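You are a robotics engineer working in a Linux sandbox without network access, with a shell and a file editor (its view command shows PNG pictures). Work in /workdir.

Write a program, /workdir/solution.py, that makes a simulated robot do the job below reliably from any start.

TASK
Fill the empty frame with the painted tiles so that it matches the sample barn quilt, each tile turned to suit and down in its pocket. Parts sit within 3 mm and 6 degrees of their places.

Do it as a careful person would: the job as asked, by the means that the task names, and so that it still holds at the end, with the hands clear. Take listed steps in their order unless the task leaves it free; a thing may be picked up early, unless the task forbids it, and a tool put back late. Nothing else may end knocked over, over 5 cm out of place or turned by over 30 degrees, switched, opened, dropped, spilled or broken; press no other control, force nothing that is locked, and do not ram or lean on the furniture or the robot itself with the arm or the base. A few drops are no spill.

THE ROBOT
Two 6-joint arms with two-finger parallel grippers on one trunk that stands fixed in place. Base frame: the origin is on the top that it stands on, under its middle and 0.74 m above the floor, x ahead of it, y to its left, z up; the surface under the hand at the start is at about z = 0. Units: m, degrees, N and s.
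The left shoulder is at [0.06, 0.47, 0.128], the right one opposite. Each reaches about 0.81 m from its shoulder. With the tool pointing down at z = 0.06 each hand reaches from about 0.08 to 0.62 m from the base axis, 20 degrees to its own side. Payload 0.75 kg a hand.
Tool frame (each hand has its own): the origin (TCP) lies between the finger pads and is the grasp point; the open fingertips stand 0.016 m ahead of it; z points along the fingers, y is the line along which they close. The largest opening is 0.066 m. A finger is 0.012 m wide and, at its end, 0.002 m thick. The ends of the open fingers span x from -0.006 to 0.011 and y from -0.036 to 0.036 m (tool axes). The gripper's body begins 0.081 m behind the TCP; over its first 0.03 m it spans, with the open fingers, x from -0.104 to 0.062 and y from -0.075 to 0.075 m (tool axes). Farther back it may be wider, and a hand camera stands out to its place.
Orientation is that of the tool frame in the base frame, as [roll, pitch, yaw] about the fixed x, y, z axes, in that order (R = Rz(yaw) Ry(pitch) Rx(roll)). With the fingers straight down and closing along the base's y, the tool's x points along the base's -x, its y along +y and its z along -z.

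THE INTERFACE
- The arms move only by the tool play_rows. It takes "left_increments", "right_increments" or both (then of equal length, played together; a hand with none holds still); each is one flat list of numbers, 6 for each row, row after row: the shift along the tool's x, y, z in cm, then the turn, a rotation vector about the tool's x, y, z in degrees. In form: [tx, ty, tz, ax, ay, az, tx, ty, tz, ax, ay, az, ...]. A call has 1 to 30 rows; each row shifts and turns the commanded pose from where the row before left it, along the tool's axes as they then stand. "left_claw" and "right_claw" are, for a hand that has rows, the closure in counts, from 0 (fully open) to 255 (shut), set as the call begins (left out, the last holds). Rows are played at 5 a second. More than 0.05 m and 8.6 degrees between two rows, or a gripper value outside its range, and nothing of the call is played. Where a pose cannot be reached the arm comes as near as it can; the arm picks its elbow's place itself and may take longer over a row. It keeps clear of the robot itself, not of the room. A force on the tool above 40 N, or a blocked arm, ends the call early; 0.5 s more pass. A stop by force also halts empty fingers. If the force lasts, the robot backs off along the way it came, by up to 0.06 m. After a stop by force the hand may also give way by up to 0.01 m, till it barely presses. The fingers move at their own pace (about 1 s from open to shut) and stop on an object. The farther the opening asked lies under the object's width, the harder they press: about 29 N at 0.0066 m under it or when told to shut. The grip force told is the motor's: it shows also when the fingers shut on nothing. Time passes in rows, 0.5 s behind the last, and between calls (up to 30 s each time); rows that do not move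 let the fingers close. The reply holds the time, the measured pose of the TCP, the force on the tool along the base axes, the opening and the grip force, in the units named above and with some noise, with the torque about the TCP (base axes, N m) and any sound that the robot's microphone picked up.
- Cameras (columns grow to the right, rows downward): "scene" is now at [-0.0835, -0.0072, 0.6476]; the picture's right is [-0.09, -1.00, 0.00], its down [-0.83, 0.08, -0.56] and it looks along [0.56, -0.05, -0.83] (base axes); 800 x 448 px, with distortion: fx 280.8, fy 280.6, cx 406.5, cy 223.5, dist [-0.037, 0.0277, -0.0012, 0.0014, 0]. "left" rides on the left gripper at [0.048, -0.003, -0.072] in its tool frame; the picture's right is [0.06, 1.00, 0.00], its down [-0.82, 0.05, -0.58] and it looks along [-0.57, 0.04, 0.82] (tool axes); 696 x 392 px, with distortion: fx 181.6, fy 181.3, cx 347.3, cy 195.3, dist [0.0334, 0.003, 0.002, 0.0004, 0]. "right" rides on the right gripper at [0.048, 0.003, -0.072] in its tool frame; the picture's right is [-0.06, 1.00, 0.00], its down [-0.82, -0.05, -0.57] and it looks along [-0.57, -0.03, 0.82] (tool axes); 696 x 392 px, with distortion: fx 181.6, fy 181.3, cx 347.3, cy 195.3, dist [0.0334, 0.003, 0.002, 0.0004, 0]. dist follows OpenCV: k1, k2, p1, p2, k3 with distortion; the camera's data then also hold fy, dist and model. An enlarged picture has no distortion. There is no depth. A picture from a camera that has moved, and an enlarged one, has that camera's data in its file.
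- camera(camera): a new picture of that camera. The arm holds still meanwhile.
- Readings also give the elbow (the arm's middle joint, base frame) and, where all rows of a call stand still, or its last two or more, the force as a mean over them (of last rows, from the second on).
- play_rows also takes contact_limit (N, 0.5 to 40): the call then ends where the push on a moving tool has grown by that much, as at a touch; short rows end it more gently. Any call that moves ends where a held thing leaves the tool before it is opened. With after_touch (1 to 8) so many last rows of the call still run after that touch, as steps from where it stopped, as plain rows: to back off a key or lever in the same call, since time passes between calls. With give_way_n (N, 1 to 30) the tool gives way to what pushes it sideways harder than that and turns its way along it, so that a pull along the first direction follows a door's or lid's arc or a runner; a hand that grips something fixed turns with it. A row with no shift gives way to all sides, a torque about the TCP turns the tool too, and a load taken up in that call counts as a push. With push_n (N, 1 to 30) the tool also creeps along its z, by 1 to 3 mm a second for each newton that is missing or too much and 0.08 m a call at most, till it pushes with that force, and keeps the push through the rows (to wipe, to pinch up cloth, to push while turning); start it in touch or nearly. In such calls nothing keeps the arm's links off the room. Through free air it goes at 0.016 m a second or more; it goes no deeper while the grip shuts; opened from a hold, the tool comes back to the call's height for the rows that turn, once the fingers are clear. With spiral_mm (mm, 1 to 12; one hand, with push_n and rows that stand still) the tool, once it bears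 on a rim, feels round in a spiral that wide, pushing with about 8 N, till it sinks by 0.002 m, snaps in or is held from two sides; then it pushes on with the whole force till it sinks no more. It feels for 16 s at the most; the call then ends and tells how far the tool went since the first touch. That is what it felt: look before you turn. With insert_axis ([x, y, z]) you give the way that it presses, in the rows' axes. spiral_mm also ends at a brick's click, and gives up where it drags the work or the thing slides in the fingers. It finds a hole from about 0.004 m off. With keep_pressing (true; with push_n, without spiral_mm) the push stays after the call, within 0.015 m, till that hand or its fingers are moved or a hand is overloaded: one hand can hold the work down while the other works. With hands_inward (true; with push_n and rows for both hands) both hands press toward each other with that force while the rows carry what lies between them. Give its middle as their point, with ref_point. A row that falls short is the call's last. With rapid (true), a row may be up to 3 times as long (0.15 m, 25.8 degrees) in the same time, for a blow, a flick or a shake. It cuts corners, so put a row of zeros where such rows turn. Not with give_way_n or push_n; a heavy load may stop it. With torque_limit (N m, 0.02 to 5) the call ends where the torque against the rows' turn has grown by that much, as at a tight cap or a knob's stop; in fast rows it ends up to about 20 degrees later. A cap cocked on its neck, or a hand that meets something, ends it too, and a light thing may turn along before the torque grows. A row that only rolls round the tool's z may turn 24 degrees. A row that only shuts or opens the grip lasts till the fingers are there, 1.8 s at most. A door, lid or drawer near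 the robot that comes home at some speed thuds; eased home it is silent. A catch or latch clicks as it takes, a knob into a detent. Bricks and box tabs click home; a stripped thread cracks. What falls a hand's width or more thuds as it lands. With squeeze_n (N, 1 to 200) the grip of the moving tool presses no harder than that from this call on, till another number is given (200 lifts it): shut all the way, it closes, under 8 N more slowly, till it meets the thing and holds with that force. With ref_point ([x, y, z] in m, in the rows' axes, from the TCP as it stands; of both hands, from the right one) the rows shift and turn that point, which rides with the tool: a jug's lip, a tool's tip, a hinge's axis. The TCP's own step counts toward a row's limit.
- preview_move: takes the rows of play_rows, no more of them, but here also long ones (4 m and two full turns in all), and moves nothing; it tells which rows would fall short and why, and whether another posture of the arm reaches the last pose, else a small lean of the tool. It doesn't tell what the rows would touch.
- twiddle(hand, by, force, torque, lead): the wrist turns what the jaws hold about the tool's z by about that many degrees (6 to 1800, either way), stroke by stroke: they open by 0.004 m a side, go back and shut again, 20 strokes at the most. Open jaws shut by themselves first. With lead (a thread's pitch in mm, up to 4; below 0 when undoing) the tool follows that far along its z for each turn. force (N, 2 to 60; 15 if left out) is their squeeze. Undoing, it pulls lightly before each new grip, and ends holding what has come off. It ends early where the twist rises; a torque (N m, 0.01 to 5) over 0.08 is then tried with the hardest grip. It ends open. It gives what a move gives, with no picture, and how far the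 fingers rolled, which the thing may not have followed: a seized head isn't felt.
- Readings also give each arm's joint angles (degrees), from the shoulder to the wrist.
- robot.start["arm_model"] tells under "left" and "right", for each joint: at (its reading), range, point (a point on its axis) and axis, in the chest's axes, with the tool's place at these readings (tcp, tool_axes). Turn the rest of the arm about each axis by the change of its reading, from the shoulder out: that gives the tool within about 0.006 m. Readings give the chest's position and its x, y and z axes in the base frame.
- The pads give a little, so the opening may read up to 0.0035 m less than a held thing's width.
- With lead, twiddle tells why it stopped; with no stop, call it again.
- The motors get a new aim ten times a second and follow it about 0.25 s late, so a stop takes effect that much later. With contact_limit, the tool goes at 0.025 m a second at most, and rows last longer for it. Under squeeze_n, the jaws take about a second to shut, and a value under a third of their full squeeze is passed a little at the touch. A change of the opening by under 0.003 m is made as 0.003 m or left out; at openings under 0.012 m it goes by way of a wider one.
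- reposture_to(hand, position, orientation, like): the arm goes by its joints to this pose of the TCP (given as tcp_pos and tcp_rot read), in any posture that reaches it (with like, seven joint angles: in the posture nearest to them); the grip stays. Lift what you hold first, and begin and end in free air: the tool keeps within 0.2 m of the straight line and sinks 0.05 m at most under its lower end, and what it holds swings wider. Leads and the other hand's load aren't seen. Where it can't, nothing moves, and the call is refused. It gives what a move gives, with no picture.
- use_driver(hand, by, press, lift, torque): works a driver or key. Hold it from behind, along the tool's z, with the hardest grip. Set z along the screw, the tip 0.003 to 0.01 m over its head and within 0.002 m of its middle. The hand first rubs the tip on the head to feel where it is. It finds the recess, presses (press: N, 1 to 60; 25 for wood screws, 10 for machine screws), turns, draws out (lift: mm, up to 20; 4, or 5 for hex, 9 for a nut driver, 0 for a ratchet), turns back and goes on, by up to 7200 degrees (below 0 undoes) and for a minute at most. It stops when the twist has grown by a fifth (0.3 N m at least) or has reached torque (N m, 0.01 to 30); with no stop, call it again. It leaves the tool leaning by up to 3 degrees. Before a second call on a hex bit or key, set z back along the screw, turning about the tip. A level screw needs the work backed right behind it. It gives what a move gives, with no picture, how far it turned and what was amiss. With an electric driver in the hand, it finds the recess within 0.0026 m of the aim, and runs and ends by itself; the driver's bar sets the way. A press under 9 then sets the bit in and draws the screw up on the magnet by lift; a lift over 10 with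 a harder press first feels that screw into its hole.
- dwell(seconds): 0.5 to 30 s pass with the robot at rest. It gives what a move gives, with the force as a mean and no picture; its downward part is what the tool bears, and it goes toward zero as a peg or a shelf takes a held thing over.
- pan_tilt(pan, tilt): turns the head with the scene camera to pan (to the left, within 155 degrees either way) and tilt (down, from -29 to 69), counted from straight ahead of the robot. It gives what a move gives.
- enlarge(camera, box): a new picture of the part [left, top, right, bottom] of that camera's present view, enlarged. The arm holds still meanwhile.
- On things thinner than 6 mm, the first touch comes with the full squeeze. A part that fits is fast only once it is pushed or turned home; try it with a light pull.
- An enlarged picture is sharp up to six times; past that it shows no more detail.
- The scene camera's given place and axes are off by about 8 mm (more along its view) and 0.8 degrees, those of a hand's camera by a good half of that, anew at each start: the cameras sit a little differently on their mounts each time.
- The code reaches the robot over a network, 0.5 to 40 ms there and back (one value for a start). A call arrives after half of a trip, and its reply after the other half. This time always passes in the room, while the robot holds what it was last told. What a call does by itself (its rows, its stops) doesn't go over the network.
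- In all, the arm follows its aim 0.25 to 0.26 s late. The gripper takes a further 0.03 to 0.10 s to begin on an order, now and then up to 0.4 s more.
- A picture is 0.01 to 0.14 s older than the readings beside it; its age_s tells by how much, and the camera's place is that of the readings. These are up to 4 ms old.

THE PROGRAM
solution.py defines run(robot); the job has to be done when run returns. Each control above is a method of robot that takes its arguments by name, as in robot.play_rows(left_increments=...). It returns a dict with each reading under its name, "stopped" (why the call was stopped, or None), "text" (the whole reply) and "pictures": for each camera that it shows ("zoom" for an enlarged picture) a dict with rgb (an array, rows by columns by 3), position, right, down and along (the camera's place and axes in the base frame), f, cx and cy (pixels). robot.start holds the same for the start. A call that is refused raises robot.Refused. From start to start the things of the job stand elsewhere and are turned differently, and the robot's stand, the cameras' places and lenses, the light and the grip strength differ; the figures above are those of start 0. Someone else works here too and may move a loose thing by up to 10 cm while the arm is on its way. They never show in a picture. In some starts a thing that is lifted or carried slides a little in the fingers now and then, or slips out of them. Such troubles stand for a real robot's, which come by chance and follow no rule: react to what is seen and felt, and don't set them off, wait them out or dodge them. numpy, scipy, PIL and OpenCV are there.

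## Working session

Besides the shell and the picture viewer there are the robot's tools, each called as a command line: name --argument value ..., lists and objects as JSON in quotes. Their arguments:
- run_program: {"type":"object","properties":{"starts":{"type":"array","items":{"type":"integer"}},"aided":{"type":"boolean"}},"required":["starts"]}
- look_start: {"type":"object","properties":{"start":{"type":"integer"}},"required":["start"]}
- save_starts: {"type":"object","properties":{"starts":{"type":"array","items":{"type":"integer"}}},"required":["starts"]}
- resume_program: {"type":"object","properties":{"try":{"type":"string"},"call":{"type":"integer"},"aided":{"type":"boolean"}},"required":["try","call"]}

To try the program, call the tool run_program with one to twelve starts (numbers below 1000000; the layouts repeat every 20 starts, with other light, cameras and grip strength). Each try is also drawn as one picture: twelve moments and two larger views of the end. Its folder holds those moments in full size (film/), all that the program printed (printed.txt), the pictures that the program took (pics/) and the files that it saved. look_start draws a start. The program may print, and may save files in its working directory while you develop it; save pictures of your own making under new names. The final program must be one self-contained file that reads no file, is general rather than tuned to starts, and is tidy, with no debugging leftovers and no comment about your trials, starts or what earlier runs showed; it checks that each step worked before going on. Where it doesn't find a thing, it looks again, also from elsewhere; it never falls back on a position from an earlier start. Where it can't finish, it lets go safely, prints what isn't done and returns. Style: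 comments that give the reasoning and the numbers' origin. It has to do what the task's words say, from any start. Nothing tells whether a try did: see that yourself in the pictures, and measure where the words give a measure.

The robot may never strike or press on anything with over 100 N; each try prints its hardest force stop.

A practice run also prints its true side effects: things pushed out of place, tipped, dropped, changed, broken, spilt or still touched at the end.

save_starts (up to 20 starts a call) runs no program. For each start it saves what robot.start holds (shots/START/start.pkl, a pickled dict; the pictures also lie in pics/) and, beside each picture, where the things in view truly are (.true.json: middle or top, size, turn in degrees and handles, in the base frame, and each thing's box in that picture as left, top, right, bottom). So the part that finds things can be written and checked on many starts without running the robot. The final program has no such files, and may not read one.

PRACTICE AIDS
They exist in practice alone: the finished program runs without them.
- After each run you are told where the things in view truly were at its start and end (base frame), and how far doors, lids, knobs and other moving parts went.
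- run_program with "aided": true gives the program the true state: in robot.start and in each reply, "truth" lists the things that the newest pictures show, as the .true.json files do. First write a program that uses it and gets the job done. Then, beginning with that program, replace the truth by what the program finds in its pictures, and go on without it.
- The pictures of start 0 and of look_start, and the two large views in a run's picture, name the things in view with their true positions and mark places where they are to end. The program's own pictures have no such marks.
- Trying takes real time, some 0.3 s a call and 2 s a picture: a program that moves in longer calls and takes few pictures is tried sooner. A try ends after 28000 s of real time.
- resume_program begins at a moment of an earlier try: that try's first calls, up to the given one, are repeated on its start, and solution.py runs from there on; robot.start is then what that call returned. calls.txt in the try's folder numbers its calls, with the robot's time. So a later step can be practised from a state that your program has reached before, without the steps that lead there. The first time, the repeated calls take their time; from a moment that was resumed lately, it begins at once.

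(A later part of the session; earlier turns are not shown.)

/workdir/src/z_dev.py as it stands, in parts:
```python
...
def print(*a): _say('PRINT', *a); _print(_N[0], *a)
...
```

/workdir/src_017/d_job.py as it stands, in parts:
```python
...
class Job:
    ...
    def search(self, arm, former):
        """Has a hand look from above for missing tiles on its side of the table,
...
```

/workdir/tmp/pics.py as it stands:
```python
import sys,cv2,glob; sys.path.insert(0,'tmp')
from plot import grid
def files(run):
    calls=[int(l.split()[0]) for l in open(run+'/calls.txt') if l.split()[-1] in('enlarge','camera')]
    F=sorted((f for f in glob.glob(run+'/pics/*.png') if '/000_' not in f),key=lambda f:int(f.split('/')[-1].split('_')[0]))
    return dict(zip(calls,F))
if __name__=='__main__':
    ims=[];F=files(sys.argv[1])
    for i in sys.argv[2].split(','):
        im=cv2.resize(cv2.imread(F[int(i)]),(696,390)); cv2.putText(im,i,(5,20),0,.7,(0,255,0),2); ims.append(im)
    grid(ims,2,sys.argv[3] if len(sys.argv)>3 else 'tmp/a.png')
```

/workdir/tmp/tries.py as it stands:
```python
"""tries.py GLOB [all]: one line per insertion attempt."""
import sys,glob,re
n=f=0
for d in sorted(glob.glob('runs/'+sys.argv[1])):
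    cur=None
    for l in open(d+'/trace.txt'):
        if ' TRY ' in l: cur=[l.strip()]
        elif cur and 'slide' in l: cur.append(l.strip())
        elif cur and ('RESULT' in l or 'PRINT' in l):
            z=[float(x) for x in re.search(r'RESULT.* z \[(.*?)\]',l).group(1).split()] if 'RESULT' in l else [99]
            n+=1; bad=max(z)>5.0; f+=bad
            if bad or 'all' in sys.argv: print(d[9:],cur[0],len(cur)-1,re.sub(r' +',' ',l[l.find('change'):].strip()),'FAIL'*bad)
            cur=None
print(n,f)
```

```bash
cd /workdir; awk '$1>=48 && $1<=76' runs/017_start77/trace.txt | cut -c1-190; echo; awk '$1>=355 && $1<=402' runs/017_start77/trace.txt | cut -c1-190
```

```text
48   claw 52 51.8 0.0 [150.7   2.8  10.9]
49   move r [151.   3.  39.] err [-0.4  1.   2.5  0.4 -0.1  0.2] el 108 F [0.6, 0.4, -5.1] gap 51.8  2
50   move r [ 330. -420.  240.] err [ 0.4  0.3  1.4  0.1 -0.2  0.1] el 102 F [-3.8, -1.3, -3.2] gap 51.8  4
51   move l [273. 231.  70.] err [-0.4 -0.5 -1.1 -0.1  0.   0.3] el 126 F [0.1, 0.8, 1.5] gap 56.0  2
52     tile 1.0 50 [ 0.5 -2.4  7.5 -1.1  1.4 -4. ] z 27.5
52 PICK left red [269. 228.  27.] tilt 0 1 10 t 121.5
53   move l [269. 228.  37.] err [ 0.3 -0.   0.3 -0.  -0.1 -0. ] el 129 F [0.4, -0.2, 3.0] gap 56.0  1
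54     tile 0.95 63 [ 0.6 -0.3  0.1 -0.4 -0.8 -0.2] z 27.6
55   move l [270. 227.  22.] err [ 0.6  0.3  0.6 -0.  -0.   0. ] el 131 F [0.7, 0.0, 3.0] gap 56.0 fine 1
56   claw 0 38.9 26.6 [270.6 227.3  20.9]
56 INSERT (0, 0) left lean 10 yaw 90
57   move l [387. -11.  58.] err [-0.1 -0.5  0.7 -0.  -0.  -0. ] el 59 F [1.4, -0.9, 2.5] gap 38.9  3
58     tile 1.0 54 [-0.   0.5  1.1 -0.3  0.2 -0. ] z 64.7
58   held [ 1.1  0.1 -6.5] change [-0.3  0.1 -1.2 -0.2  0.3 -0. ] 
58   frame l 0.87 146 [ 0.8  1.1 -0.4 -0.2 -0.  -0.1]
58 TRY (0, 0) left close x el 60 tilt 13 1
59   slide 1 gap [2.1 2.6] far [-1.2 -1.3] z [20.9 23.1 23.1 25.2] yaw -0.2 err [-0.1 -0.4 -0. ] el 60 F [0.7, -1.9, 2.8]
60   slide 1 gap [1.2 2.5] far [-0.  -1.5] z [14.  16.1 16.2 18.3] yaw 0.1 err [ 0.9 -0.4  0.6] el 61 F [1.7, -0.5, 2.9]
61   slide 1 gap [2.4 1.5] far [-1.2 -0.5] z [14.  16.1 15.9 18. ] yaw 0.1 err [-0.2  0.5 -0.2] el 61 F [-2.3, 3.4, -1.3]
62   slide 1 gap [2.3 2.7] far [-1.2 -1.5] z [ 8.9 10.9 11.1 13.1] yaw -0.0 err [-0.2 -0.5  0.7] el 62 F [1.3, -1.0, 2.9]
63   slide 3 gap [-1.8  1.7] far [ 2.8 -0.7] z [4.5 5.3 6.  6.7] yaw -0.0 err [ 2.  -1.3  6.1] el 62 F [-3.0, 6.0, 6.2]
64     tile 0.98 42 [-0.   0.1 -0.1 -0.2 -0.1  0. ] z 38.4
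64   held [ 1.   0.1 -6.4] change [-0.1  0.   0.1  0.1  0.2 -0. ] RESULT gap [-0.7  1.8] far [ 1.6 -0.7] z [4.5 5.3 6.  6.8] yaw -0.1
65   move l [390. -12.  55.] err [ 0.5 -0.3 -0.6 -0.1 -0.1  0.3] el 60 F [1.9, -0.5, -4.1] gap 38.9  1
66     tile 1.0 54 [ 0.  -0.   0.2 -0.2  0.1 -0. ] z 61.7
66   held [ 1.1  0.1 -6.6] change [ 0.1 -0.  -0.2 -0.1  0.2  0. ] 
66   frame l 0.88 138 [ 1.1 -0.   0.5 -0.2 -0.1 -0.1]
66 TRY (0, 0) left close x el 60 tilt 12 1.5
67   slide 1 gap [1.5 2.6] far [-0.4 -1.5] z [21.5 23.5 23.7 25.7] yaw 0.0 err [ 0.6 -0.5  0.5] el 60 F [-0.8, -0.4, 1.6]
68   slide 1 gap [1.8 2.8] far [-0.7 -1.6] z [14.4 16.5 16.5 18.6] yaw -0.1 err [ 0.3 -0.6  0.9] el 60 F [1.8, -0.2, 1.7]
69   slide 1 gap [1.5 2.8] far [-0.4 -1.6] z [ 9.  11.1 11.1 13.2] yaw -0.1 err [ 0.6 -0.6  0.8] el 61 F [1.6, -1.1, 3.8]
70   slide 3 gap [-1.4  1.9] far [ 2.5 -0.8] z [4.  4.9 5.6 6.5] yaw -0.0 err [ 1.7 -1.4  5.7] el 62 F [-1.1, 2.6, 8.6]
71     tile 1.0 43 [-0.   0.1 -0.2 -0.  -0.2  0.1] z 38.2
71   held [ 0.9  0.1 -6.4] change [-0.1  0.   0.1  0.2  0.  -0.1] RESULT gap [-0.1  1.8] far [ 1.1 -0.8] z [3.9 4.7 5.4 6.2] yaw 0.0
72   move l [390. -12.  56.] err [ 0.4  0.  -0.4 -0.1 -0.1  0.3] el 59 F [0.6, -1.4, -4.5] gap 38.9  1
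73     tile 1.0 54 [ 0.  -0.   0.2 -0.3  0.  -0. ] z 62.3
73   held [ 1.   0.1 -6.6] change [ 0.1 -0.  -0.2 -0.   0.3  0. ] 
73   frame l 0.89 139 [ 0.9 -0.1  0.1 -0.2 -0.  -0. ]
73 TRY (0, 0) left close x el 59 tilt 12 1
74   slide 1 gap [2.1 2.9] far [-0.9 -1.8] z [23.4 25.4 25.6 27.6] yaw 0.1 err [-0.  -0.8  2.4] el 59 F [-4.2, 4.5, 0.6]
75   slide 1 gap [2.6 3.1] far [-1.5 -1.9] z [13.6 15.8 15.8 17.9] yaw -0.0 err [-0.5 -1.   0.2] el 60 F [0.4, -1.1, 2.7]
76   slide 1 gap [3.1 1.5] far [-2.  -0.3] z [13.7 15.9 15.6 17.8] yaw -0.1 err [-1.   0.6 -0.1] el 60 F [-4.1, 4.1, -2.3]

355     tile 1.0 52 [ 0.3 -0.6 -0.1  0.1 -0.1 -0.1] z 32.9
355 CONFIRM True
356   move l [466.  13.  70.] err [ 1.2  0.7  0.7  0.1 -0.1  0.5] el 35 F [-10.9, 12.1, -2.6] gap 56.0  4
357     tile 0.92 61 [ 1.7 -1.1 -2.2  0.  -0.6  1. ] z 25.7
357 PICK left blue [464.  15.  26.] tilt 1 0 -10 t 737.4
358   move l [464.  15.  35.] err [-0.   0.1 -1.  -0.1  0.2  0.1] el 45 F [11.9, -13.2, -0.4] gap 56.0  1
359     tile 0.91 60 [ 0.2  0.1 -0.1  0.2 -0.1  0. ] z 25.6
360   move l [464.  15.  20.] err [ 0.1  0.1 -3.3 -0.   0.1 -0.2] el 47 F [1.4, 0.0, 1.6] gap 56.0 fine 1
361   claw 0 38.9 25.4 [463.8  15.5  16.4]
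361 INSERT (3, 2) left lean -10 yaw -90
362   move l [ 258. -101.   55.] err [-1.6 -0.1  1.  -0.2 -0.1 -0.3] el 58 F [1.0, -2.5, 3.8] gap 38.9  4
363     tile 0.98 51 [ 0.  -0.8  0.5 -0.  -0.1  0.1] z 66.0
363   held [-2.5  0.1 -9.4] change [-0.9  0.1 -0.3 -0.1 -0.  -0.1] 
363   frame l 0.76 52 [-0.2  1.4  1.7  0.3  0.4  0.2]
363 TRY (3, 2) left close x el 58 tilt 16 1
364   slide 1 gap [1.3 2.4] far [-0.2 -1. ] z [19.9 22.1 24.1 26.3] yaw -0.0 err [-0.8 -0.2 -1. ] el 59 F [1.2, -2.9, 2.1]
365   slide 1 gap [1.7 2.7] far [-0.6 -1.4] z [13.3 15.4 17.5 19.6] yaw 0.0 err [-0.3 -0.6 -0.2] el 59 F [0.0, 0.7, 1.4]
366   slide 1 gap [1.5 2.5] far [-0.3 -1.2] z [ 8.5 10.6 12.7 14.8] yaw -0.0 err [-0.6 -0.5  0.3] el 60 F [0.7, -1.9, 3.2]
367   slide 2 gap [-2.   3.1] far [ 3.1 -1.7] z [ 7.3  9.4 11.6 13.6] yaw 0.0 err [ 0.2 -1.   2. ] el 60 F [4.2, -8.3, 3.9]
368   slide 2 gap [-2.1  3.2] far [ 3.2 -1.8] z [ 6.8  8.9 11.1 13.2] yaw 0.0 err [ 0.2 -1.   3.2] el 60 F [2.4, -5.6, 3.9]
369   slide 2 gap [-2.2  3.3] far [ 3.3 -1.9] z [ 5.5  7.7  9.9 12.1] yaw 0.0 err [ 0.  -1.1  3.2] el 61 F [1.2, -3.9, 9.6]
370   slide 3 gap [-1.4  2.9] far [ 2.7 -2.1] z [ 7.9  8.9  9.7 10.7] yaw -0.3 err [-1.7 -2.6  9.7] el 53 F [-5.5, 13.0, 5.6]
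371     tile 0.98 51 [ 0.1 -0.5  0.3  5.5  0.7 -0. ] z 43.7
371   held [-3.1  0.1 -9.6] change [-0.6  0.1 -0.2  0.7  5.5 -0.1] RESULT gap [-1.2  2.6] far [ 2.5 -1.8] z [10.4 10.9  8.4  8.9] yaw -0.4
372   move l [ 255. -102.   53.] err [ 0.2 -0.  -0.5 -0.  -0.  -0.1] el 50 F [1.1, -1.3, -3.4] gap 38.9  1
373     tile 1.0 51 [-0.1 -0.   0.1  0.2 -0.3 -0. ] z 63.5
373   held [-3.1  0.  -9.6] change [-0.  -0.1 -0.1 -0.3  0.2  0.1] 
373   frame l 0.82 56 [ 0.3  0.5  0.4  0.3 -0.3  0.4]
373 TRY (3, 2) left close x el 49 tilt 12 1.5
374   slide 1 gap [2.3 2.8] far [-1.2 -1.5] z [22.1 24.1 26.2 28.3] yaw 0.1 err [ 0.2 -0.7  1. ] el 67 F [4.3, -12.1, -0.9]
375   slide 1 gap [1.8 2.1] far [-0.6 -0.8] z [13.2 15.2 17.6 19.6] yaw -0.0 err [-0.4  0.  -0.3] el 68 F [-0.4, 2.6, 1.4]
376   slide 1 gap [3.2 3.9] far [-2.1 -2.4] z [ 9.8 11.9 14.2 16.4] yaw 0.2 err [ 1.1 -1.6  1.7] el 68 F [-3.5, 8.2, -0.6]
377   slide 1 gap [1.6 1.9] far [-0.3 -0.8] z [ 5.7  7.8  9.8 11.9] yaw -0.2 err [-0.6  0.1 -1.1] el 68 F [0.6, -1.6, 2.2]
378   slide 2 gap [0.3 0.2] far [0.9 1.1] z [ 5.4  7.5  9.2 11.2] yaw 0.1 err [ 3.6  1.9 -0.1] el 69 F [0.6, -0.9, -2.1]
379   slide 3 gap [0.5 1.4] far [ 0.5 -0.4] z [3.8 5.  5.2 6.3] yaw 0.0 err [ 0.2 -1.1  5.5] el 63 F [-4.3, 11.3, 4.4]
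380     tile 0.95 38 [ 0.1  0.3  0.2  0.1  0.5 -0.1] z 38.3
380   held [-2.9  0.1 -9.9] change [ 0.2  0.1 -0.2  0.5  0.1 -0.1] RESULT gap [1.1 2.1] far [ 0.  -1.1] z [4.3 5.1 5.6 6.4] yaw -0.1
381   move l [ 258. -101.   52.] err [-0.2  0.1  0.  -0.   0.   0. ] el 60 F [0.1, -0.4, -5.0] gap 38.9  1
382     tile 1.0 51 [-0.1 -0.1  0.1 -0.1  0.  -0.2] z 62.6
382   held [-3.1  0.1 -9.9] change [-0.1 -0.1 -0.   0.1 -0.1  0.2] 
382   frame l 0.8 51 [ 0.3  0.2  0.   0.3 -0.1  0.1]
382 TRY (3, 2) left close x el 59 tilt 18 1
383   slide 1 gap [2.3 3. ] far [-1.2 -1.6] z [22.5 24.7 26.7 28.8] yaw 0.1 err [ 0.2 -0.9  1.5] el 67 F [4.8, -13.3, -0.8]
384   slide 1 gap [2.2 2.2] far [-1.  -0.9] z [14.7 16.7 18.8 20.8] yaw -0.1 err [ 0.1 -0.2  1.1] el 68 F [0.2, -2.2, 3.4]
385   slide 1 gap [2.1 2.6] far [-0.9 -1.3] z [ 8.5 10.5 12.6 14.6] yaw -0.0 err [-0.  -0.5  0.2] el 68 F [0.8, -1.3, 3.3]
386   slide 2 gap [-0.   2.3] far [ 1.1 -0.9] z [ 8.1 10.1 12.1 14. ] yaw 0.1 err [ 2.2 -0.2  2.7] el 68 F [1.9, -4.1, 0.9]
387   slide 2 gap [0.  2.3] far [ 1.  -0.8] z [ 6.   8.2 10.1 12.2] yaw 0.2 err [ 2.3 -0.1  2.8] el 69 F [1.9, -4.3, 0.2]
388   slide 3 gap [0.8 1.6] far [ 0.3 -0.6] z [4.1 5.3 5.6 6.7] yaw -0.1 err [ 0.4 -1.3  5.9] el 63 F [-4.0, 11.8, 4.3]
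389     tile 0.97 39 [ 0.1  0.2 -0.  -0.   0.1  0.1] z 38.5
389   held [-2.9  0.1 -9.9] change [ 0.2  0.1 -0.   0.1 -0.  -0.2] RESULT gap [0.9 2.5] far [ 0.2 -1.5] z [4.5 5.5 5.9 6.9] yaw -0.1
390   move l [ 257. -102.   52.] err [ 0.2 -0.3  0.3  0.   0.1  0. ] el 60 F [-0.1, -0.8, -4.6] gap 38.9  1
391     tile 0.98 50 [-0.1 -0.2 -0.1  0.1 -0.2 -0.1] z 62.6
391   held [-3.1  0.1 -9.8] change [-0.2 -0.1  0.1 -0.2  0.1  0.1] 
391   frame l 0.78 49 [ 0.5 -0.   0.1  0.2 -0.1  0.2]
391 TRY (3, 2) left close x el 59 tilt 18 2
392   slide 1 gap [2.3 2.5] far [-1.2 -1.1] z [21.8 23.8 26.2 28.1] yaw 0.1 err [ 0.3 -0.3  0.8] el 67 F [4.5, -12.8, -0.1]
393   slide 1 gap [2.6 2.2] far [-1.5 -0.9] z [14.2 16.3 18.4 20.5] yaw 0.0 err [ 0.5 -0.1  0.7] el 68 F [0.0, 0.6, 2.9]
394   slide 1 gap [1.8 2.9] far [-0.6 -1.6] z [ 9.7 11.9 14.  16.1] yaw -0.0 err [-0.3 -0.8  1.6] el 68 F [0.5, -1.1, 2.3]
395   slide 1 gap [1.5 2.5] far [-0.3 -1.2] z [ 7.6  9.8 11.7 13.9] yaw -0.1 err [-0.6 -0.4  0.7] el 68 F [-0.2, -0.1, 1.6]
396   slide 2 gap [-0.2  0.9] far [1.2 0.5] z [ 6.9  9.  10.7 12.8] yaw 0.2 err [4.2 1.2 1.4] el 69 F [2.0, -2.2, -0.3]
397   slide 2 gap [0.1 1.9] far [ 0.9 -0.5] z [ 6.1  8.3 10.1 12.3] yaw 0.1 err [4.6 0.3 2. ] el 69 F [3.6, -6.3, 1.4]
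398   slide 2 gap [-0.2  1.4] far [1.2 0.1] z [ 5.3  7.4  9.3 11.4] yaw 0.2 err [4.3 0.8 1.7] el 69 F [4.4, -5.9, 1.0]
399   slide 3 gap [0.3 1.7] far [ 0.9 -0.8] z [4.  5.2 5.6 6.8] yaw -0.2 err [-0.1 -1.4  5.8] el 63 F [-4.1, 12.7, 3.8]
400     tile 0.95 36 [0.  0.1 0.1 0.9 0.3 0.2] z 38.4
400   held [-3.   0.1 -9.9] change [ 0.1  0.1 -0.2  0.2  0.9 -0.2] RESULT gap [0.6 2.2] far [ 0.5 -1.3] z [4.7 5.6 5.6 6.6] yaw -0.1
401   move l [ 257. -102.   51.] err [-0.1  0.   0.3 -0.   0.1  0. ] el 60 F [-0.1, -1.3, -4.1] gap 38.9  1
401 PRINT Looking again: the tile does not go into its pocket
401 SETDOWN
```

```bash
cd /workdir; cat > tmp/depth.py <<'E'
"""depth.py GLOB..: grip depth against outcome of the first attempt."""
import sys,glob,re,numpy as np
rows=[]
for g in sys.argv[1:]:
  for d in sorted(glob.glob('runs/'+g)):
    cur=None
    for l in open(d+'/trace.txt'):
        if ' PICK ' in l: cur=dict(run=d[5:],call=l.split()[0],lean=int(l.split()[-3]),errs=[],tries=[],depth=None,el=0)
        elif cur is None: continue
        elif ' move ' in l and 'fine' in l and 'claw' not in cur:
            cur['errs'].append(float(re.search(r'err \[(.*?)\]',l)[1].split()[2])); cur['el']=int(re.search(r'el (\d+)',l)[1]); cur['tz']=float(re.search(r'\[(.*?)\]',l)[1].split()[2])
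        elif ' claw ' in l and 'claw' not in cur: cur['claw']=float(re.search(r'\[(.*?)\]',l)[1].split()[2])
        elif ' INSERT ' in l: cur['ins']=l.strip(); rows.append(cur)
        elif ' held [' in l and 'ins' in cur:
            p=np.array(re.search(r'held \[(.*?)\]',l)[1].split(),float)
            if cur['depth'] is None: cur['depth']=-p[2]
            if 'RESULT' in l: cur['tries'].append(sorted(float(x) for x in re.search(r'RESULT.* z \[(.*?)\]',l)[1].split())[-2])
        elif 'PRINT' in l or 'CONFIRM' in l: cur['end']=l.strip(); cur=None
rows=[r for r in rows if r['depth'] is not None]
D=np.array([r['depth'] for r in rows]); F=np.array([len(r['tries'])!=1 or r['tries'][0]>5.2 for r in rows])
for a,b in ((0,4),(4,5),(5,6),(6,7),(7,8),(8,9),(9,10),(10,20)):
    m=(D>=a)&(D<b); print(a,b,m.sum(),F[m].sum(), np.mean([r['tries'][0] for r,k in zip(rows,m) if k and r['tries']] or [0]).round(1))
for r,f in zip(rows,F):
    if f or r['depth']>8.5: print(r['run'],r['ins'],'depth',r['depth'],'errs',r['errs'],'el',r['el'],'closing',round(r['claw']-r['tz']-r['errs'][-1],1),'tries',r['tries'])
c=np.array([r['claw']-r['tz']-r['errs'][-1] for r in rows]); print('closing',c.mean(),c.std())
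e=np.array([r['errs'][0] for r in rows]); print('first err',e.mean(),e.std(),np.percentile(e,[2,10,50,90,98]))
E
python tmp/depth.py '014_*' '017_*'
```

```text
0 4 14 1 1.7
4 5 5 1 3.1
5 6 41 1 1.8
6 7 156 8 1.9
7 8 117 4 2.1
8 9 44 3 2.8
9 10 15 4 3.9
10 20 5 5 6.1
014_start23 275 INSERT (2, 3) right lean 10 yaw 1 depth 4.1 errs [0.1] el 136 closing -0.6 tries [8.6, 1.6]
014_start27 324 INSERT (3, 3) right lean 0 yaw -180 depth 8.8 errs [0.4] el 104 closing -3.1 tries [2.9]
014_start32 317 INSERT (2, 3) right lean 0 yaw 90 depth 8.8 errs [-1.0] el 81 closing -1.5 tries [0.5]
014_start32 356 INSERT (3, 1) left lean 10 yaw 90 depth 10.1 errs [-3.3] el 59 closing 0.2 tries [6.9, 7.8, 7.5, 5.6]
014_start33 58 INSERT (0, 0) left lean 0 yaw 1 depth 6.8 errs [0.5] el 80 closing -0.5 tries [7.7, 4.8]
014_start33 133 INSERT (0, 3) right lean 0 yaw -89 depth 6.3 errs [0.1] el 104 closing -0.2 tries [6.2]
014_start33 337 INSERT (2, 3) right lean 0 yaw 91 depth 9.1 errs [-0.5] el 85 closing -2.6 tries [1.0]
014_start33 359 INSERT (3, 0) left lean -10 yaw -179 depth 8.6 errs [0.0] el 45 closing -2.1 tries [4.3]
014_start34 96 INSERT (0, 3) right lean 0 yaw -90 depth 7.1 errs [-1.2] el 125 closing -0.2 tries [6.3, 0.6]
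014_start34 160 INSERT (1, 2) right lean -10 yaw 90 depth 9.8 errs [-3.4] el 54 closing 0.0 tries [2.3]
014_start35 190 INSERT (1, 0) left lean 0 yaw 0 depth 8.6 errs [-1.4] el 83 closing -0.7 tries [7.8, 8.6, 7.7]
014_start35 414 INSERT (2, 2) right lean 0 yaw 90 depth 11.5 errs [-4.3] el 54 closing -1.1 tries []
014_start38 85 INSERT (0, 2) right lean 10 yaw -90 depth 8.4 errs [-0.1] el 82 closing -1.8 tries [12.8, 4.9]
014_start38 118 INSERT (0, 3) right lean 0 yaw -90 depth 6.3 errs [0.5] el 124 closing -0.5 tries [6.5, 1.3]
014_start39 233 INSERT (2, 2) right lean 10 yaw 180 depth 10.1 errs [-2.1] el 78 closing -0.8 tries []
014_start39 306 INSERT (3, 0) left lean 0 yaw 180 depth 8.8 errs [-0.2] el 70 closing -2.0 tries [3.4]
014_start39 360 INSERT (3, 3) right lean 0 yaw 180 depth 8.8 errs [0.3] el 88 closing -2.6 tries [2.3]
014_start42 42 INSERT (0, 0) left lean -10 yaw -1 depth 10.1 errs [-4.3] el 45 closing 0.2 tries [5.3]
014_start45 61 INSERT (0, 1) left lean 10 yaw 90 depth 9.0 errs [-2.9] el 53 closing 0.2 tries [6.4]
014_start45 247 INSERT (2, 1) left lean 0 yaw 90 depth 9.6 errs [-0.1] el 64 closing -3.3 tries [1.8]
014_start45 264 INSERT (2, 2) left lean 0 yaw 90 depth 9.3 errs [-3.0] el 114 closing 0.4 tries [2.0]
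014_start45 338 INSERT (3, 1) left lean 0 yaw 0 depth 8.9 errs [-0.5] el 120 closing -1.2 tries [2.2]
014_start51 125 INSERT (1, 0) left lean 0 yaw 0 depth 6.3 errs [0.2] el 106 closing -0.1 tries [7.2, 7.3, 7.3]
014_start51 179 INSERT (1, 0) right lean 0 yaw 0 depth 8.6 errs [1.4, -0.5] el 86 closing -0.7 tries [3.3]
014_start51 200 INSERT (1, 1) left lean -10 yaw -90 depth 8.7 errs [-1.0] el 74 closing -1.5 tries [1.5]
017_start69 226 INSERT (2, 1) left lean 10 yaw 90 depth 1.0 errs [1.2] el 61 closing -0.5 tries [5.3, 6.6]
017_start70 314 INSERT (3, 2) left lean 0 yaw -90 depth 6.8 errs [0.0] el 143 closing -0.3 tries [7.1, 2.3]
017_start70 342 INSERT (3, 3) right lean 0 yaw -180 depth 8.6 errs [0.7] el 100 closing -2.6 tries [2.7]
017_start71 118 INSERT (1, 0) left lean 0 yaw 1 depth 9.2 errs [-0.8] el 106 closing -1.6 tries [3.6]
017_start71 263 INSERT (2, 2) right lean 0 yaw 91 depth 9.9 errs [-2.1] el 49 closing -1.5 tries [1.4]
017_start71 311 INSERT (3, 0) left lean 0 yaw -179 depth 8.7 errs [-1.2] el 104 closing -1.3 tries [2.8]
017_start72 103 INSERT (0, 3) right lean 0 yaw -90 depth 7.8 errs [-0.4] el 137 closing -0.6 tries [5.7, 7.5, 5.6]
017_start72 148 INSERT (0, 3) right lean 0 yaw 180 depth 7.7 errs [-0.5] el 84 closing -0.4 tries [6.2, 12.7]
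017_start72 215 INSERT (0, 3) right lean 0 yaw -90 depth 5.6 errs [0.6] el 103 closing 0.2 tries [5.6, 6.6]
017_start72 254 INSERT (0, 3) right lean 0 yaw 180 depth 6.3 errs [1.0] el 109 closing -0.5 tries [7.6, 7.5, 7.8, 2.6]
017_start72 382 INSERT (1, 3) right lean 0 yaw 0 depth 9.0 errs [-0.5] el 45 closing -2.1 tries [4.4]
017_start72 482 INSERT (3, 0) right lean 10 yaw 180 depth 7.0 errs [-0.2] el 142 closing -0.4 tries [7.8, 8.0, 8.0, 8.5]
017_start72 553 INSERT (3, 1) left lean 10 yaw 90 depth 9.0 errs [-2.9] el 59 closing -0.2 tries [7.0, 3.6]
017_start74 99 INSERT (0, 3) right lean 0 yaw -89 depth 6.2 errs [0.5] el 125 closing -0.6 tries [5.7, 4.1]
017_start74 164 INSERT (1, 2) right lean -10 yaw 91 depth 9.0 errs [0.9] el 54 closing -4.6 tries [2.3]
017_start74 217 INSERT (2, 0) left lean 10 yaw -179 depth 9.8 errs [-1.4] el 65 closing -2.3 tries [4.8]
017_start75 181 INSERT (1, 2) right lean 0 yaw 180 depth 9.7 errs [-1.1] el 49 closing -3.3 tries [1.7]
017_start76 59 INSERT (0, 1) right lean -10 yaw 89 depth 8.4 errs [-0.6] el 126 closing -1.7 tries [5.8, 11.5, 5.7, 5.9]
017_start77 56 INSERT (0, 0) left lean 10 yaw 90 depth 6.5 errs [0.6] el 131 closing -1.7 tries [6.0, 5.4, 1.7]
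017_start77 129 INSERT (0, 3) right lean 0 yaw -90 depth 9.0 errs [-1.8] el 103 closing -0.0 tries [3.5]
017_start77 361 INSERT (3, 2) left lean -10 yaw -90 depth 9.4 errs [-3.3] el 47 closing -0.3 tries [10.4, 5.6, 5.9, 5.6]
017_start78 156 INSERT (1, 2) left lean 10 yaw -180 depth 8.9 errs [-1.4] el 36 closing -1.5 tries [2.5]
017_start79 115 INSERT (1, 0) left lean 10 yaw 179 depth 10.4 errs [6.1, -3.2] el 41 closing 1.2 tries []
017_start79 238 INSERT (2, 1) left lean 10 yaw 89 depth 8.6 errs [-0.6] el 110 closing -1.6 tries [1.4]
017_start79 311 INSERT (3, 1) right lean 0 yaw -1 depth 8.9 errs [-1.5] el 81 closing -1.9 tries [1.7]
017_start80 334 INSERT (3, 1) left lean 10 yaw 90 depth 9.7 errs [1.6, -2.3] el 68 closing -0.3 tries [5.4, 6.7, 7.8, 7.1]
closing -0.7471032745591937 0.7817972718173267
first err -0.011586901763224194 0.9042116683546159 [-2.164 -1.04   0.1    0.8    1.4  ]
```

```bash
cd /workdir; awk '$1>=255 && $1<=300' runs/017_start71/trace.txt | grep -v headtile | cut -c1-230; echo; awk '$1>=318 && $1<=345' runs/017_start73/trace.txt | grep -v headtile | cut -c1-230
```

```text
256   move l [330. 420. 240.] err [-1.7 -1.3  2.  -0.1 -0.1 -0. ] el 100 F [1.8, -0.4, -3.5] gap 43.0  3
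258   move r [147.  88.  70.] err [-0.5  0.3 -0.1 -0.   0.1 -0.2] el 39 F [-1.5, -14.9, -2.2] gap 55.9  2
259     tile 1.0 66 [-0.9  0.6  0.6  1.1  0.2  5.6] z 19.7
259 PICK right pink [147.  89.  20.] tilt 0 0 0 t 532.7
260   move r [147.  89.  29.] err [-1.1  0.8  0.   0.  -0.2  0.2] el 47 F [0.0, 2.0, 3.5] gap 55.9  1
261     tile 1.0 66 [-0.2  0.1  0.1  0.2  0.2 -0.2] z 19.8
262   move r [147.  89.  14.] err [-1.5  0.1 -2.1 -0.2  0.   0.2] el 49 F [-0.5, 3.7, 2.3] gap 55.9 fine 1
263   claw 0 38.9 27.7 [145.2  89.4  10.4]
263 INSERT (2, 2) right lean 0 yaw 91
264   move r [298. -90.  57.] err [ 0.8 -1.   0.6 -0.2 -0.1 -0.2] el 98 F [-0.6, -0.5, 1.3] gap 38.9  4
265     tile 1.0 55 [-0.  -0.3  1.8 -0.5 -0.1 -0.3] z 66.8
265   held [ 1.5 -0.2 -9.9] change [ 0.1 -0.2 -1.8  0.1  0.5  0.2] 
265   frame r 0.8 86 [-0.9  0.6  0.7  0.2 -0.6  0.1]
265 TRY (2, 2) right close x el 99 tilt 8 1
266   slide 1 gap [1.4 1.8] far [-0.1 -0.3] z [21.1 25.3 25.2 29.4] yaw -0.1 err [-0.6 -0.3  0.1] el 100 F [1.4, 1.9, 2.8]
267   slide 1 gap [1.8 2.5] far [-0.2 -1.1] z [15.3 19.5 19.5 23.7] yaw 0.1 err [-0.4  0.4  1.8] el 101 F [-0.2, 0.9, 2.8]
268   slide 1 gap [2.3 2. ] far [-0.7 -0.7] z [ 5.2  9.4  9.4 13.6] yaw 0.2 err [ 0.1 -0.1 -0.1] el 101 F [-0.8, 1.6, 2.9]
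269   slide 3 gap [0.7 0.3] far [0.4 0.6] z [0.5 1.5 1.5 2.5] yaw 0.2 err [0.3 0.  1.9] el 96 F [-5.2, -8.8, 4.0]
270     tile 1.0 43 [-0.  -0.1  0.1  0.4 -0.2 -0.1] z 34.4
270   held [ 1.6 -0.1 -9.9] change [ 0.1  0.  -0.1  0.2 -0.4  0.1] RESULT gap [-0.1 -0.1] far [1.2 1.1] z [0.1 1.3 1.4 2.6] yaw 0.0
271   claw 43 43.0 0.0 [295.2 -88.9  24.3]
272   move r [295. -89.  52.] err [ 1.1  1.   0.6 -0.1  0.2  0.2] el 93 F [-0.3, 1.7, -3.8] gap 43.0  2
273     tile 1.0 52 [-0.5  0.7 -0.5 -0.2 -0.5 -0.1] z 33.2
273 CONFIRM True
275   move r [ 173. -149.   70.] err [ 0.2  0.7  0.4 -0.  -0.   0. ] el 119 F [0.9, 6.6, -2.0] gap 55.9  4
276     tile 0.97 64 [-0.4  0.4  0.3  1.2  0.1  4.5] z 23.5
276 PICK right teal [ 177. -148.   23.] tilt 14 0 0 t 567.0
276 PRINT Looking again: the right arm would meet a joint's limit
279   move r [ 330. -420.  240.] err [ 0.6 -0.7 -0.2  0.2 -0.  -0. ] el 103 F [-3.4, 0.1, -3.0] gap 55.9  3
283 survey 11 5 r336,183,25/1 t178,-148,23/16 t323,-430,24/1 b475,-112,25/1 r428,-431,23/1
285   move r [ 179. -146.   70.] err [ 0.9  0.7 -1.  -0.  -0.3  0.2] el 118 F [0.4, 6.2, -0.7] gap 55.9  3
286     tile 1.0 50 [-1.6 -0.7  0.9  0.3  1.2  4.4] z 23.4
286 PICK right teal [ 177. -147.   23.] tilt 15 1 0 t 596.1
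287   move r [ 179. -146.   37.] err [-1.5 -0.   0.2  0.  -0.1 -0. ] el 121 F [0.3, 0.9, 2.3] gap 55.9  1
288     tile 0.95 63 [-0.1 -0.1  0.1 -0.1  0.5  0.2] z 23.5
289   move r [ 179. -147.   18.] err [-0.8 -0.4  0.9  0.2 -0.3  0.1] el 122 F [0.0, 1.4, 3.4] gap 55.9 fine 1
290   claw 0 38.9 27.7 [ 178.3 -148.5   17.3]
290 INSERT (2, 3) right lean 0 yaw -179
292   move r [ 299. -134.   59.] err [-0.3 -0.5  0.8  0.1 -0.2  0.1] el 107 F [0.2, 1.1, 2.8] gap 38.9  4
293     tile 1.0 55 [ 0.1  0.1  1.7 -0.3  0.7 -0.6] z 66.3
293   held [-0.3 -0.2 -6.6] change [ 0.3 -0.2 -1.7 -0.3 -0.7  0.6] 
293   frame r 0.82 56 [-0.7 -0.3  0.6 -0.2 -0.5 -0. ]
293 TRY (2, 3) right close y el 108 tilt 7 1
294   slide 1 gap [2.5 1.1] far [-1.2  0.1] z [22.3 26.5 24.4 28.6] yaw -0.1 err [ 0.4 -1.   1.3] el 109 F [0.3, 0.6, 2.4]
295   slide 1 gap [2.  2.2] far [-0.7 -1.1] z [14.7 18.9 16.8 21. ] yaw 0.0 err [-0.1  0.1  1.2] el 109 F [0.8, 0.6, 2.7]
296   slide 1 gap [2.1 2.6] far [-0.7 -1.5] z [ 8.7 12.9 10.8 15.1] yaw 0.1 err [-0.1  0.5  0.5] el 110 F [-0.1, 1.3, 2.1]
297   slide 2 gap [1.5 0.1] far [-0.  1.] z [ 6.5 10.7  8.5 12.7] yaw 0.2 err [-0.7  2.3  1.2] el 110 F [1.5, 6.1, 1.3]
298   slide 2 gap [0.7 0.1] far [0.7 0.9] z [ 5.   9.1  7.3 11.3] yaw 0.2 err [-1.4  2.3  0.7] el 110 F [2.5, 6.1, 1.5]
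299   slide 3 gap [-0.1  0.6] far [1.2 0.3] z [0.3 1.3 1.4 2.4] yaw 0.1 err [-0.5  0.4  1.8] el 107 F [-4.4, -6.4, 1.7]
300     tile 1.0 42 [-0.1  0.2  0.2 -0.9 -1.   0.1] z 34.8
300   held [-0.3 -0.4 -6.8] change [-0.  -0.2 -0.2 -0.9  1.  -0.2] RESULT gap [-0.3 -0.4] far [1.6 1.2] z [0.1 2.  0.6 2.5] yaw 0.3

318     tile 0.95 37 [-0.1 -0.   0.3 -0.3  0.1 -0.1] z 34.6
318   held [-0.3  0.2 -8.4] change [ 0.1 -0.  -0.3  0.3  0.1  0.1] RESULT gap [0.1 0.5] far [0.9 0.5] z [0.3 1.4 1.6 2.8] yaw -0.1
319   claw 43 42.8 0.1 [244.8   7.1  26.8]
320   move l [245.   7.  55.] err [ 0.4  0.  -0.1  0.2  0.1  0. ] el 72 F [0.6, -1.0, -4.2] gap 43.0  2
321     tile 0.96 50 [-0.3 -0.5  0.1  0.1  0.1  0.1] z 33.2
321 CONFIRM True
322   move l [248. 126.  70.] err [ 1.2 -0.8  0.6 -0.  -0.1 -0.1] el 99 F [3.1, -7.9, -0.8] gap 55.9  3
323     tile 0.95 63 [ 0.1  0.7  2.7 -0.2  0.8 -3.6] z 26.5
323 PICK left blue [245. 125.  26.] tilt 1 0 0 t 666.8
324   move l [245. 125.  36.] err [ 0.2 -0.4 -0.1  0.1 -0.2 -0.1] el 102 F [0.1, 0.0, 2.0] gap 55.9  1
325     tile 0.97 64 [ 0.1  0.1 -0.4 -0.1  0.4 -0. ] z 26.0
326   move l [245. 125.  20.] err [ 0.5 -0.4  0.5  0.  -0.2 -0.2] el 103 F [0.2, -0.9, 3.6] gap 55.9 fine 1
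327   claw 0 38.9 30.9 [245.9 124.9  20.4]
327 INSERT (3, 2) left lean 0 yaw -90
328 STOPPED stopped in row 7 (left hand): the held thing left the tool; the commanded pose is now the measured one
328 PRINT Looking again: the left arm stopped: stopped in row 7 (left hand): the held thing left the tool; the commanded pose is now the measured one
329   claw 12 12.0 0.0 [246.  114.3  70.2]
330   move l [246. 114. 100.] err [ 0.3  0.5 -2.2  0.3 -0.  -0.1] el 94 F [-0.1, -0.8, -3.7] gap 12.0  2
332   move l [330. 420. 240.] err [ 0.5  0.  -0.1  0.   0.  -0. ] el 100 F [-4.6, 0.5, -4.3] gap 12.0  2
337 survey 14 2 b247,127,25/1 r278,-414,22/1
338   move l [247. 127.  70.] err [ 0.8  0.4  0.  -0.2 -0.  -0. ] el 101 F [-2.8, 5.9, 0.4] gap 55.7  2
339     tile 0.92 61 [-0.7 -1.   1.3  0.3  0.9 -4. ] z 26.0
339 PICK left blue [246. 127.  26.] tilt 0 1 0 t 697.3
340   move l [246. 127.  35.] err [ 0.5 -0.6 -0.2 -0.2 -0.2 -0.3] el 103 F [0.7, -2.0, 2.7] gap 55.7  1
341     tile 0.85 56 [-0.  -0.3  0.4 -0.1 -0.1  0. ] z 26.4
342   move l [246. 126.  20.] err [-0.  -0.6  0.6 -0.2 -0.   0. ] el 104 F [0.5, -0.6, 3.1] gap 55.7 fine 1
343   claw 0 38.9 30.8 [245.3 125.7  20.9]
343 INSERT (3, 2) left lean 0 yaw 0
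344   move l [247. -35.  59.] err [-0.3 -0.1  1.5 -0.2  0.  -0. ] el 63 F [0.5, 0.7, 2.2] gap 38.9  3
345     tile 1.0 55 [ 0.3  0.1  0.1  0.8 -0.1 -0. ] z 65.5
345   held [-0.3  0.1 -5.5] change [-0.3  0.1 -0.1 -0.8 -0.1  0.1] 
345   frame l 0.93 53 [-0.1  0.3  0.6 -0.2 -0.4  0.2]
345 TRY (3, 2) left close y el 63 tilt 7 1
```

```bash
cd /workdir; python tmp/tries.py '014_*' all | grep "(0, 3)" | cut -c1-200;  python tmp/tries.py '017_*' all | grep "(0, 3)" | cut -c1-200
```

```text
start23 98 TRY (0, 3) right close x el 86 tilt 4 1 4 change [ 0. -0. -0.1 0. -0.2 0. ] RESULT gap [0.7 0.1] far [0.3 0.9] z [-0.1 1. 0.8 2. ] yaw 0.0 
start27 100 TRY (0, 3) right close x el 84 tilt 4 1 5 change [-0. 0. 0. 0.1 -0. 0. ] RESULT gap [0.7 0.3] far [0.4 0.7] z [0.2 1.4 1.2 2.4] yaw -0.1 
start32 149 TRY (0, 3) right close x el 85 tilt 4 1 6 change [ 0. -0. -0.1 -0.1 -1.8 0. ] RESULT gap [0.4 0. ] far [0.7 0.8] z [-0.1 0.8 -0.3 0.6] yaw -0.2 
start33 136 TRY (0, 3) right close x el 75 tilt 4 1 6 change [-0.3 -0. -0.3 -0.3 1.5 0.1] RESULT gap [0.1 1.1] far [ 0.9 -0.1] z [4. 4.6 6.2 6.8] yaw -0.1 FAIL
start33 178 TRY (0, 3) right close y el 74 tilt 4 1 4 change [ 1.9 0. 1.7 -0.5 -1. 0.2] RESULT gap [0.7 0. ] far [0.5 0.8] z [0.5 0.8 2.1 2.5] yaw -0.3 
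start34 98 TRY (0, 3) right close x el 63 tilt 4 1 4 change [-0.1 0. 0.1 0.3 -0.1 0.1] RESULT gap [0.4 1.7] far [ 0.7 -0.7] z [4.9 6. 6.3 7.4] yaw -0.0 FAIL
start34 105 TRY (0, 3) right close x el 65 tilt 3 1.5 4 change [-0.1 -0. 0.1 0.2 -0.1 0.1] RESULT gap [0.6 1. ] far [0.4 0. ] z [-0.5 0.6 0.5 1.6] yaw 0.0 
start35 175 TRY (0, 3) right close x el 86 tilt 4 1 4 change [-0. 0. 0.1 0.2 -0.3 0. ] RESULT gap [0.5 0.3] far [0.5 0.8] z [-0.7 0.5 0.2 1.4] yaw 0.1 
start38 121 TRY (0, 3) right close x el 60 tilt 4 1 4 change [-0.1 -0. -0.1 -0. 0.3 0.2] RESULT gap [0.2 1.6] far [ 0.9 -0.6] z [4.8 5.7 6.5 7.5] yaw -0.1 FAIL
start38 128 TRY (0, 3) right close x el 61 tilt 3 1.5 6 change [ 0. -0. -0.1 0.2 -0.6 0.1] RESULT gap [0.6 1.9] far [ 0.3 -0.8] z [0.1 1.3 1.1 2.3] yaw 0.1 
start39 104 TRY (0, 3) right close x el 84 tilt 4 1 4 change [ 0. -0. 0.1 0. -1. 0.1] RESULT gap [ 0.3 -0.1] far [0.8 1.1] z [-0.2 0.9 0.3 1.4] yaw -0.1 
start42 101 TRY (0, 3) right close x el 88 tilt 4 1 6 change [ 0. -0. -0.2 -0.1 -0.2 0. ] RESULT gap [0.3 0.1] far [0.8 0.9] z [0.4 1.3 1.4 2.3] yaw -0.1 
start45 116 TRY (0, 3) right close x el 64 tilt 4 1 8 change [-0. -0. 0.1 0.2 -0.1 0.1] RESULT gap [0.8 0.2] far [0.4 0.7] z [0.1 1.4 1.2 2.6] yaw -0.2 
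start46 95 TRY (0, 3) right close x el 87 tilt 4 1 4 change [-0.3 -0.1 -0.1 -0.1 2.2 0.2] RESULT gap [0.3 0.5] far [0.8 0.6] z [2.5 3.6 5.2 6.3] yaw -0.1 FAIL
start51 110 TRY (0, 3) right close x el 87 tilt 4 1 4 change [ 0. -0.1 -0.1 0.1 0.1 0. ] RESULT gap [ 0.5 -0.5] far [0.6 1.4] z [-0. 1.1 1.1 2.2] yaw -0.1 
start69 100 TRY (0, 3) right close x el 85 tilt 4 1 4 change [ 0.1 -0. -0.1 -0.2 -1.8 -0. ] RESULT gap [ 0.9 -0.3] far [0.2 1.3] z [-0.2 0.5 -0.3 0.4] yaw -0.1 
start70 101 TRY (0, 3) right close x el 59 tilt 4 1 4 change [-0.1 -0. -0.1 0. 0.4 0.2] RESULT gap [1. 0.1] far [0.2 0.8] z [-0.1 1. 1.2 2.4] yaw -0.2 
start71 101 TRY (0, 3) right close x el 88 tilt 4 1 6 change [-0.1 -0. 0.2 0.1 -0.7 0.2] RESULT gap [ 0.5 -0.9] far [0.6 1.9] z [-0.3 0.7 0.4 1.3] yaw -0.1 
start72 105 TRY (0, 3) right close x el 86 tilt 4 1 5 change [-0.7 -0.1 -0.7 -0.8 4.7 0.4] RESULT gap [0.4 1.3] far [ 0.8 -0.2] z [1.4 1.9 5.7 6.2] yaw -0.2 FAIL
start72 113 TRY (0, 3) right close x el 86 tilt 2 1.5 4 change [-0.7 -0.1 -0.7 -0.4 5.9 0.2] RESULT gap [0.2 3.3] far [ 0.9 -1.9] z [2.3 2.9 7.5 8.2] yaw -0.0 FAIL
start72 120 TRY (0, 3) right close x el 81 tilt 4 1 5 change [-0.3 -0. -0.4 -0.2 2.4 0.1] RESULT gap [0.4 0.6] far [0.8 0.5] z [2.8 3.7 5.6 6.5] yaw -0.2 FAIL
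start72 151 TRY (0, 3) right close y el 84 tilt 4 1 6 change [-0.3 -0. -0.7 0.8 1.3 -0.3] RESULT gap [0.2 1.8] far [ 0.7 -0.7] z [4.7 4.8 6.2 6.4] yaw 0.2 FAIL
start72 160 TRY (0, 3) right close y el 84 tilt 2 1.5 9 change [-2.6 -0.1 -1.7 -0.9 19.7 0.8] RESULT gap [-3.6 0.2] far [ 7.5 -0.2] z [12.7 0.1 13.2 0.6] yaw -1.4 FAIL
start72 218 TRY (0, 3) right close x el 86 tilt 4 1 6 change [-0.7 -0.1 -0.9 -0.9 5.7 0.1] RESULT gap [0.1 1.4] far [ 1. -0.2] z [0.6 1.1 5.6 6.1] yaw -0.2 FAIL
start72 227 TRY (0, 3) right close x el 87 tilt 2 1.5 4 change [-0.7 -0.1 -1. -0.5 6.9 0.1] RESULT gap [0.2 1.4] far [ 1. -0.1] z [0.7 1.4 6.6 7.3] yaw -0.2 FAIL
start72 257 TRY (0, 3) right close y el 84 tilt 4 1 6 change [-0.6 -0.1 -1.4 -0.5 0.8 0.2] RESULT gap [0.5 4.2] far [ 0.5 -3.2] z [6.5 6.9 7.6 8. ] yaw -0.0 FAIL
start72 266 TRY (0, 3) right close y el 84 tilt 2 1.5 4 change [-0.3 0.1 -0.8 1.8 1. -0.4] RESULT gap [0.3 3.6] far [ 0.4 -2.2] z [4.8 5.1 7.5 7.8] yaw 0.4 FAIL
start72 273 TRY (0, 3) right close y el 84 tilt 4 1 4 change [-0.1 0. -0.6 0.8 0.7 0.1] RESULT gap [0. 3.] far [ 0.9 -1.8] z [5.9 6.3 7.8 8.1] yaw 0.1 FAIL
start72 280 TRY (0, 3) right close y el 82 tilt 3 2 4 change [ 0. -0.1 0. 0.1 0.1 0.2] RESULT gap [0.6 0.8] far [0.3 0.3] z [1.6 2.5 2.6 3.5] yaw 0.1 
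start73 115 TRY (0, 3) right close x el 75 tilt 4 1 4 change [-0.1 -0. 0. 0.2 -0.4 0. ] RESULT gap [0.8 0.6] far [0.3 0.3] z [-0. 1.3 0.7 1.9] yaw -0.1 
start74 101 TRY (0, 3) right close x el 61 tilt 4 1 5 change [-0.1 -0.1 -0. -0.1 -0.1 0. ] RESULT gap [0.4 1. ] far [ 0.8 -0.1] z [4.6 5.5 5.7 6.6] yaw -0.2 FAIL
start74 109 TRY (0, 3) right close x el 62 tilt 2 1.5 6 change [ 0.3 -0.1 -0.4 -0.5 -4.7 -0. ] RESULT gap [0.7 0.2] far [0.4 0.7] z [4.1 4.9 1.7 2.6] yaw -0.2 
start75 112 TRY (0, 3) right close x el 86 tilt 4 1 4 change [ 0. -0.1 -0.1 0.1 -1.1 0.2] RESULT gap [0.8 0.6] far [0.4 0.4] z [0. 1.3 0.3 1.5] yaw -0.1 
start76 165 TRY (0, 3) right close x el 75 tilt 4 1 5 change [-0. -0. 0.1 0.3 -0.2 0.1] RESULT gap [1.2 0.2] far [-0.1 0.8] z [-0.3 0.9 0.6 1.8] yaw -0.1 
start77 132 TRY (0, 3) right close x el 87 tilt 4 1 5 change [-0. -0. -0. 0.1 -0.2 0.1] RESULT gap [ 0.6 -0.3] far [0.4 1.3] z [2.5 3.5 3.5 4.5] yaw 0.0 
start78 104 TRY (0, 3) right close x el 60 tilt 4 1 4 change [-0.1 0. 0.1 0.2 -0.3 0. ] RESULT gap [0.4 0.7] far [0.6 0.3] z [0.4 1.7 1.5 2.7] yaw -0.0 
start79 98 TRY (0, 3) right close x el 83 tilt 5 1 4 change [-0.2 -0. -0.3 -0.4 1.8 0.3] RESULT gap [0.3 1. ] far [0.9 0. ] z [-0.2 0.8 2.1 3.1] yaw -0.2 
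start80 100 TRY (0, 3) right close x el 85 tilt 4 1 5 change [ 0. -0.1 -0.1 -0.2 -1.5 -0.1] RESULT gap [0.4 0.2] far [0.6 0.8] z [-0.2 0.7 -0. 0.8] yaw -0.0 
```

```bash
cd /workdir; cat > tmp/cls.py <<'E'
"""cls.py GLOB..: first attempts per pocket (grips no deeper than 9 mm)."""
import sys,glob,re,numpy as np,collections
S=collections.defaultdict(lambda:[0,0]); R=[0,0]; T=collections.defaultdict(lambda:[0,0])
for g in sys.argv[1:]:
  for d in sorted(glob.glob('runs/'+g)):
    k=0
    for l in open(d+'/trace.txt'):
        if ' INSERT ' in l: k=0; lean=abs(int(l.split()[-3]))
        elif ' TRY ' in l: p=re.search(r'\(.*?\)',l)[0]; k+=1; close=re.search(r'close (.)',l)[1]
        elif 'RESULT' in l:
            depth=-float(re.search(r'held \[(.*?)\]',l)[1].split()[2])
            z=sorted(float(x) for x in re.search(r'RESULT.* z \[(.*?)\]',l)[1].split())[-2]
            if depth<9 or k>1:
                if k==1: S[p][0]+=1; S[p][1]+=z>5.2; T[close,lean][0]+=1; T[close,lean][1]+=z>5.2
                elif depth<9: R[0]+=1; R[1]+=z>5.2
for r in range(4): print([ '%d/%d'%tuple(S[str((r,c))][::-1]) for c in range(4)])
print('retries failed',R[::-1], dict(T))
E
python tmp/cls.py '012_*' '013_*' '014_*' '015_*' '017_*'; cat tmp/replay.py
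```

```text
"""replay.py RUN [old]: feeds the recorded replies to the present (or that run's) program."""
import sys,pickle,cv2,numpy as np,types; sys.path.insert(0,'tmp')
from pics import files
class End(BaseException): pass
class Replay:
    class Refused(Exception): pass
    def __init__(s,run,upto=10**9):
        s.start,s.log=pickle.load(open(run+'/log.pkl','rb')); s.F=files(run); s.n=0; s.upto=upto
    def __getattr__(s,name):
        def call(**kw):
            if s.n>=min(len(s.log),s.upto): raise End()
            n,k,r=s.log[s.n]; s.n+=1
            if n!=name or (name=='play_rows' and [a for a in k if 'incr' in a]!=[a for a in kw if 'incr' in a]): print('diverged at',s.n,n,name); raise End()
            r=dict(r); r['pictures']={a:dict(p,rgb=cv2.imread(s.F[s.n])[...,::-1].copy()) for a,p in r['pictures'].items()}
            return r
        return call
def load(path):
    m=types.ModuleType('m'); exec(compile(open(path).read(),path,'exec'),m.__dict__); return m
def replay(m,run,upto=10**9):
    try: m.run(Replay(run,upto))
    except End: pass
if __name__=='__main__':
    m=load(sys.argv[1]+'/solution.py' if 'old' in sys.argv else 'solution.py'); replay(m,sys.argv[1]); open('tmp/trace.txt','w').write('\n'.join(m._OUT))Traceback (most recent call last):
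  File "/workdir/tmp/cls.py", line 7, in <module>
    for l in open(d+'/trace.txt'):
             ~~~~^^^^^^^^^^^^^^^^
FileNotFoundError: [Errno 2] No such file or directory: 'runs/013_start25/trace.txt'
```

```bash
cd /workdir; python tmp/cls.py '014_*' '015_*' '017_*'; for g in 014 015 017; do python tmp/tries.py "${g}_*" | awk '{print $1}' | uniq -c | tr '\n' ' '; echo; done
```

```text
['2/35', '2/36', '1/35', '11/42']
['1/36', '0/36', '0/31', '0/33']
['0/35', '1/36', '0/32', '1/35']
['2/36', '1/31', '1/34', '0/35']
retries failed [14, 25] {('x', 10): [117, 5], ('x', 0): [190, 10], ('y', 0): [226, 6], ('y', 10): [25, 2]}
      1 start23       4 start32       3 start33       1 start34       3 start35       3 start38       1 start42       1 start45       1 start46       3 start51       1 206 
      1 start40       2 start41       3 start44       1 start50       7 start53       2 start54       1 198 
      3 start69       1 start70      16 start72       1 start73       3 start74       4 start76       6 start77       4 start80       1 225 
```

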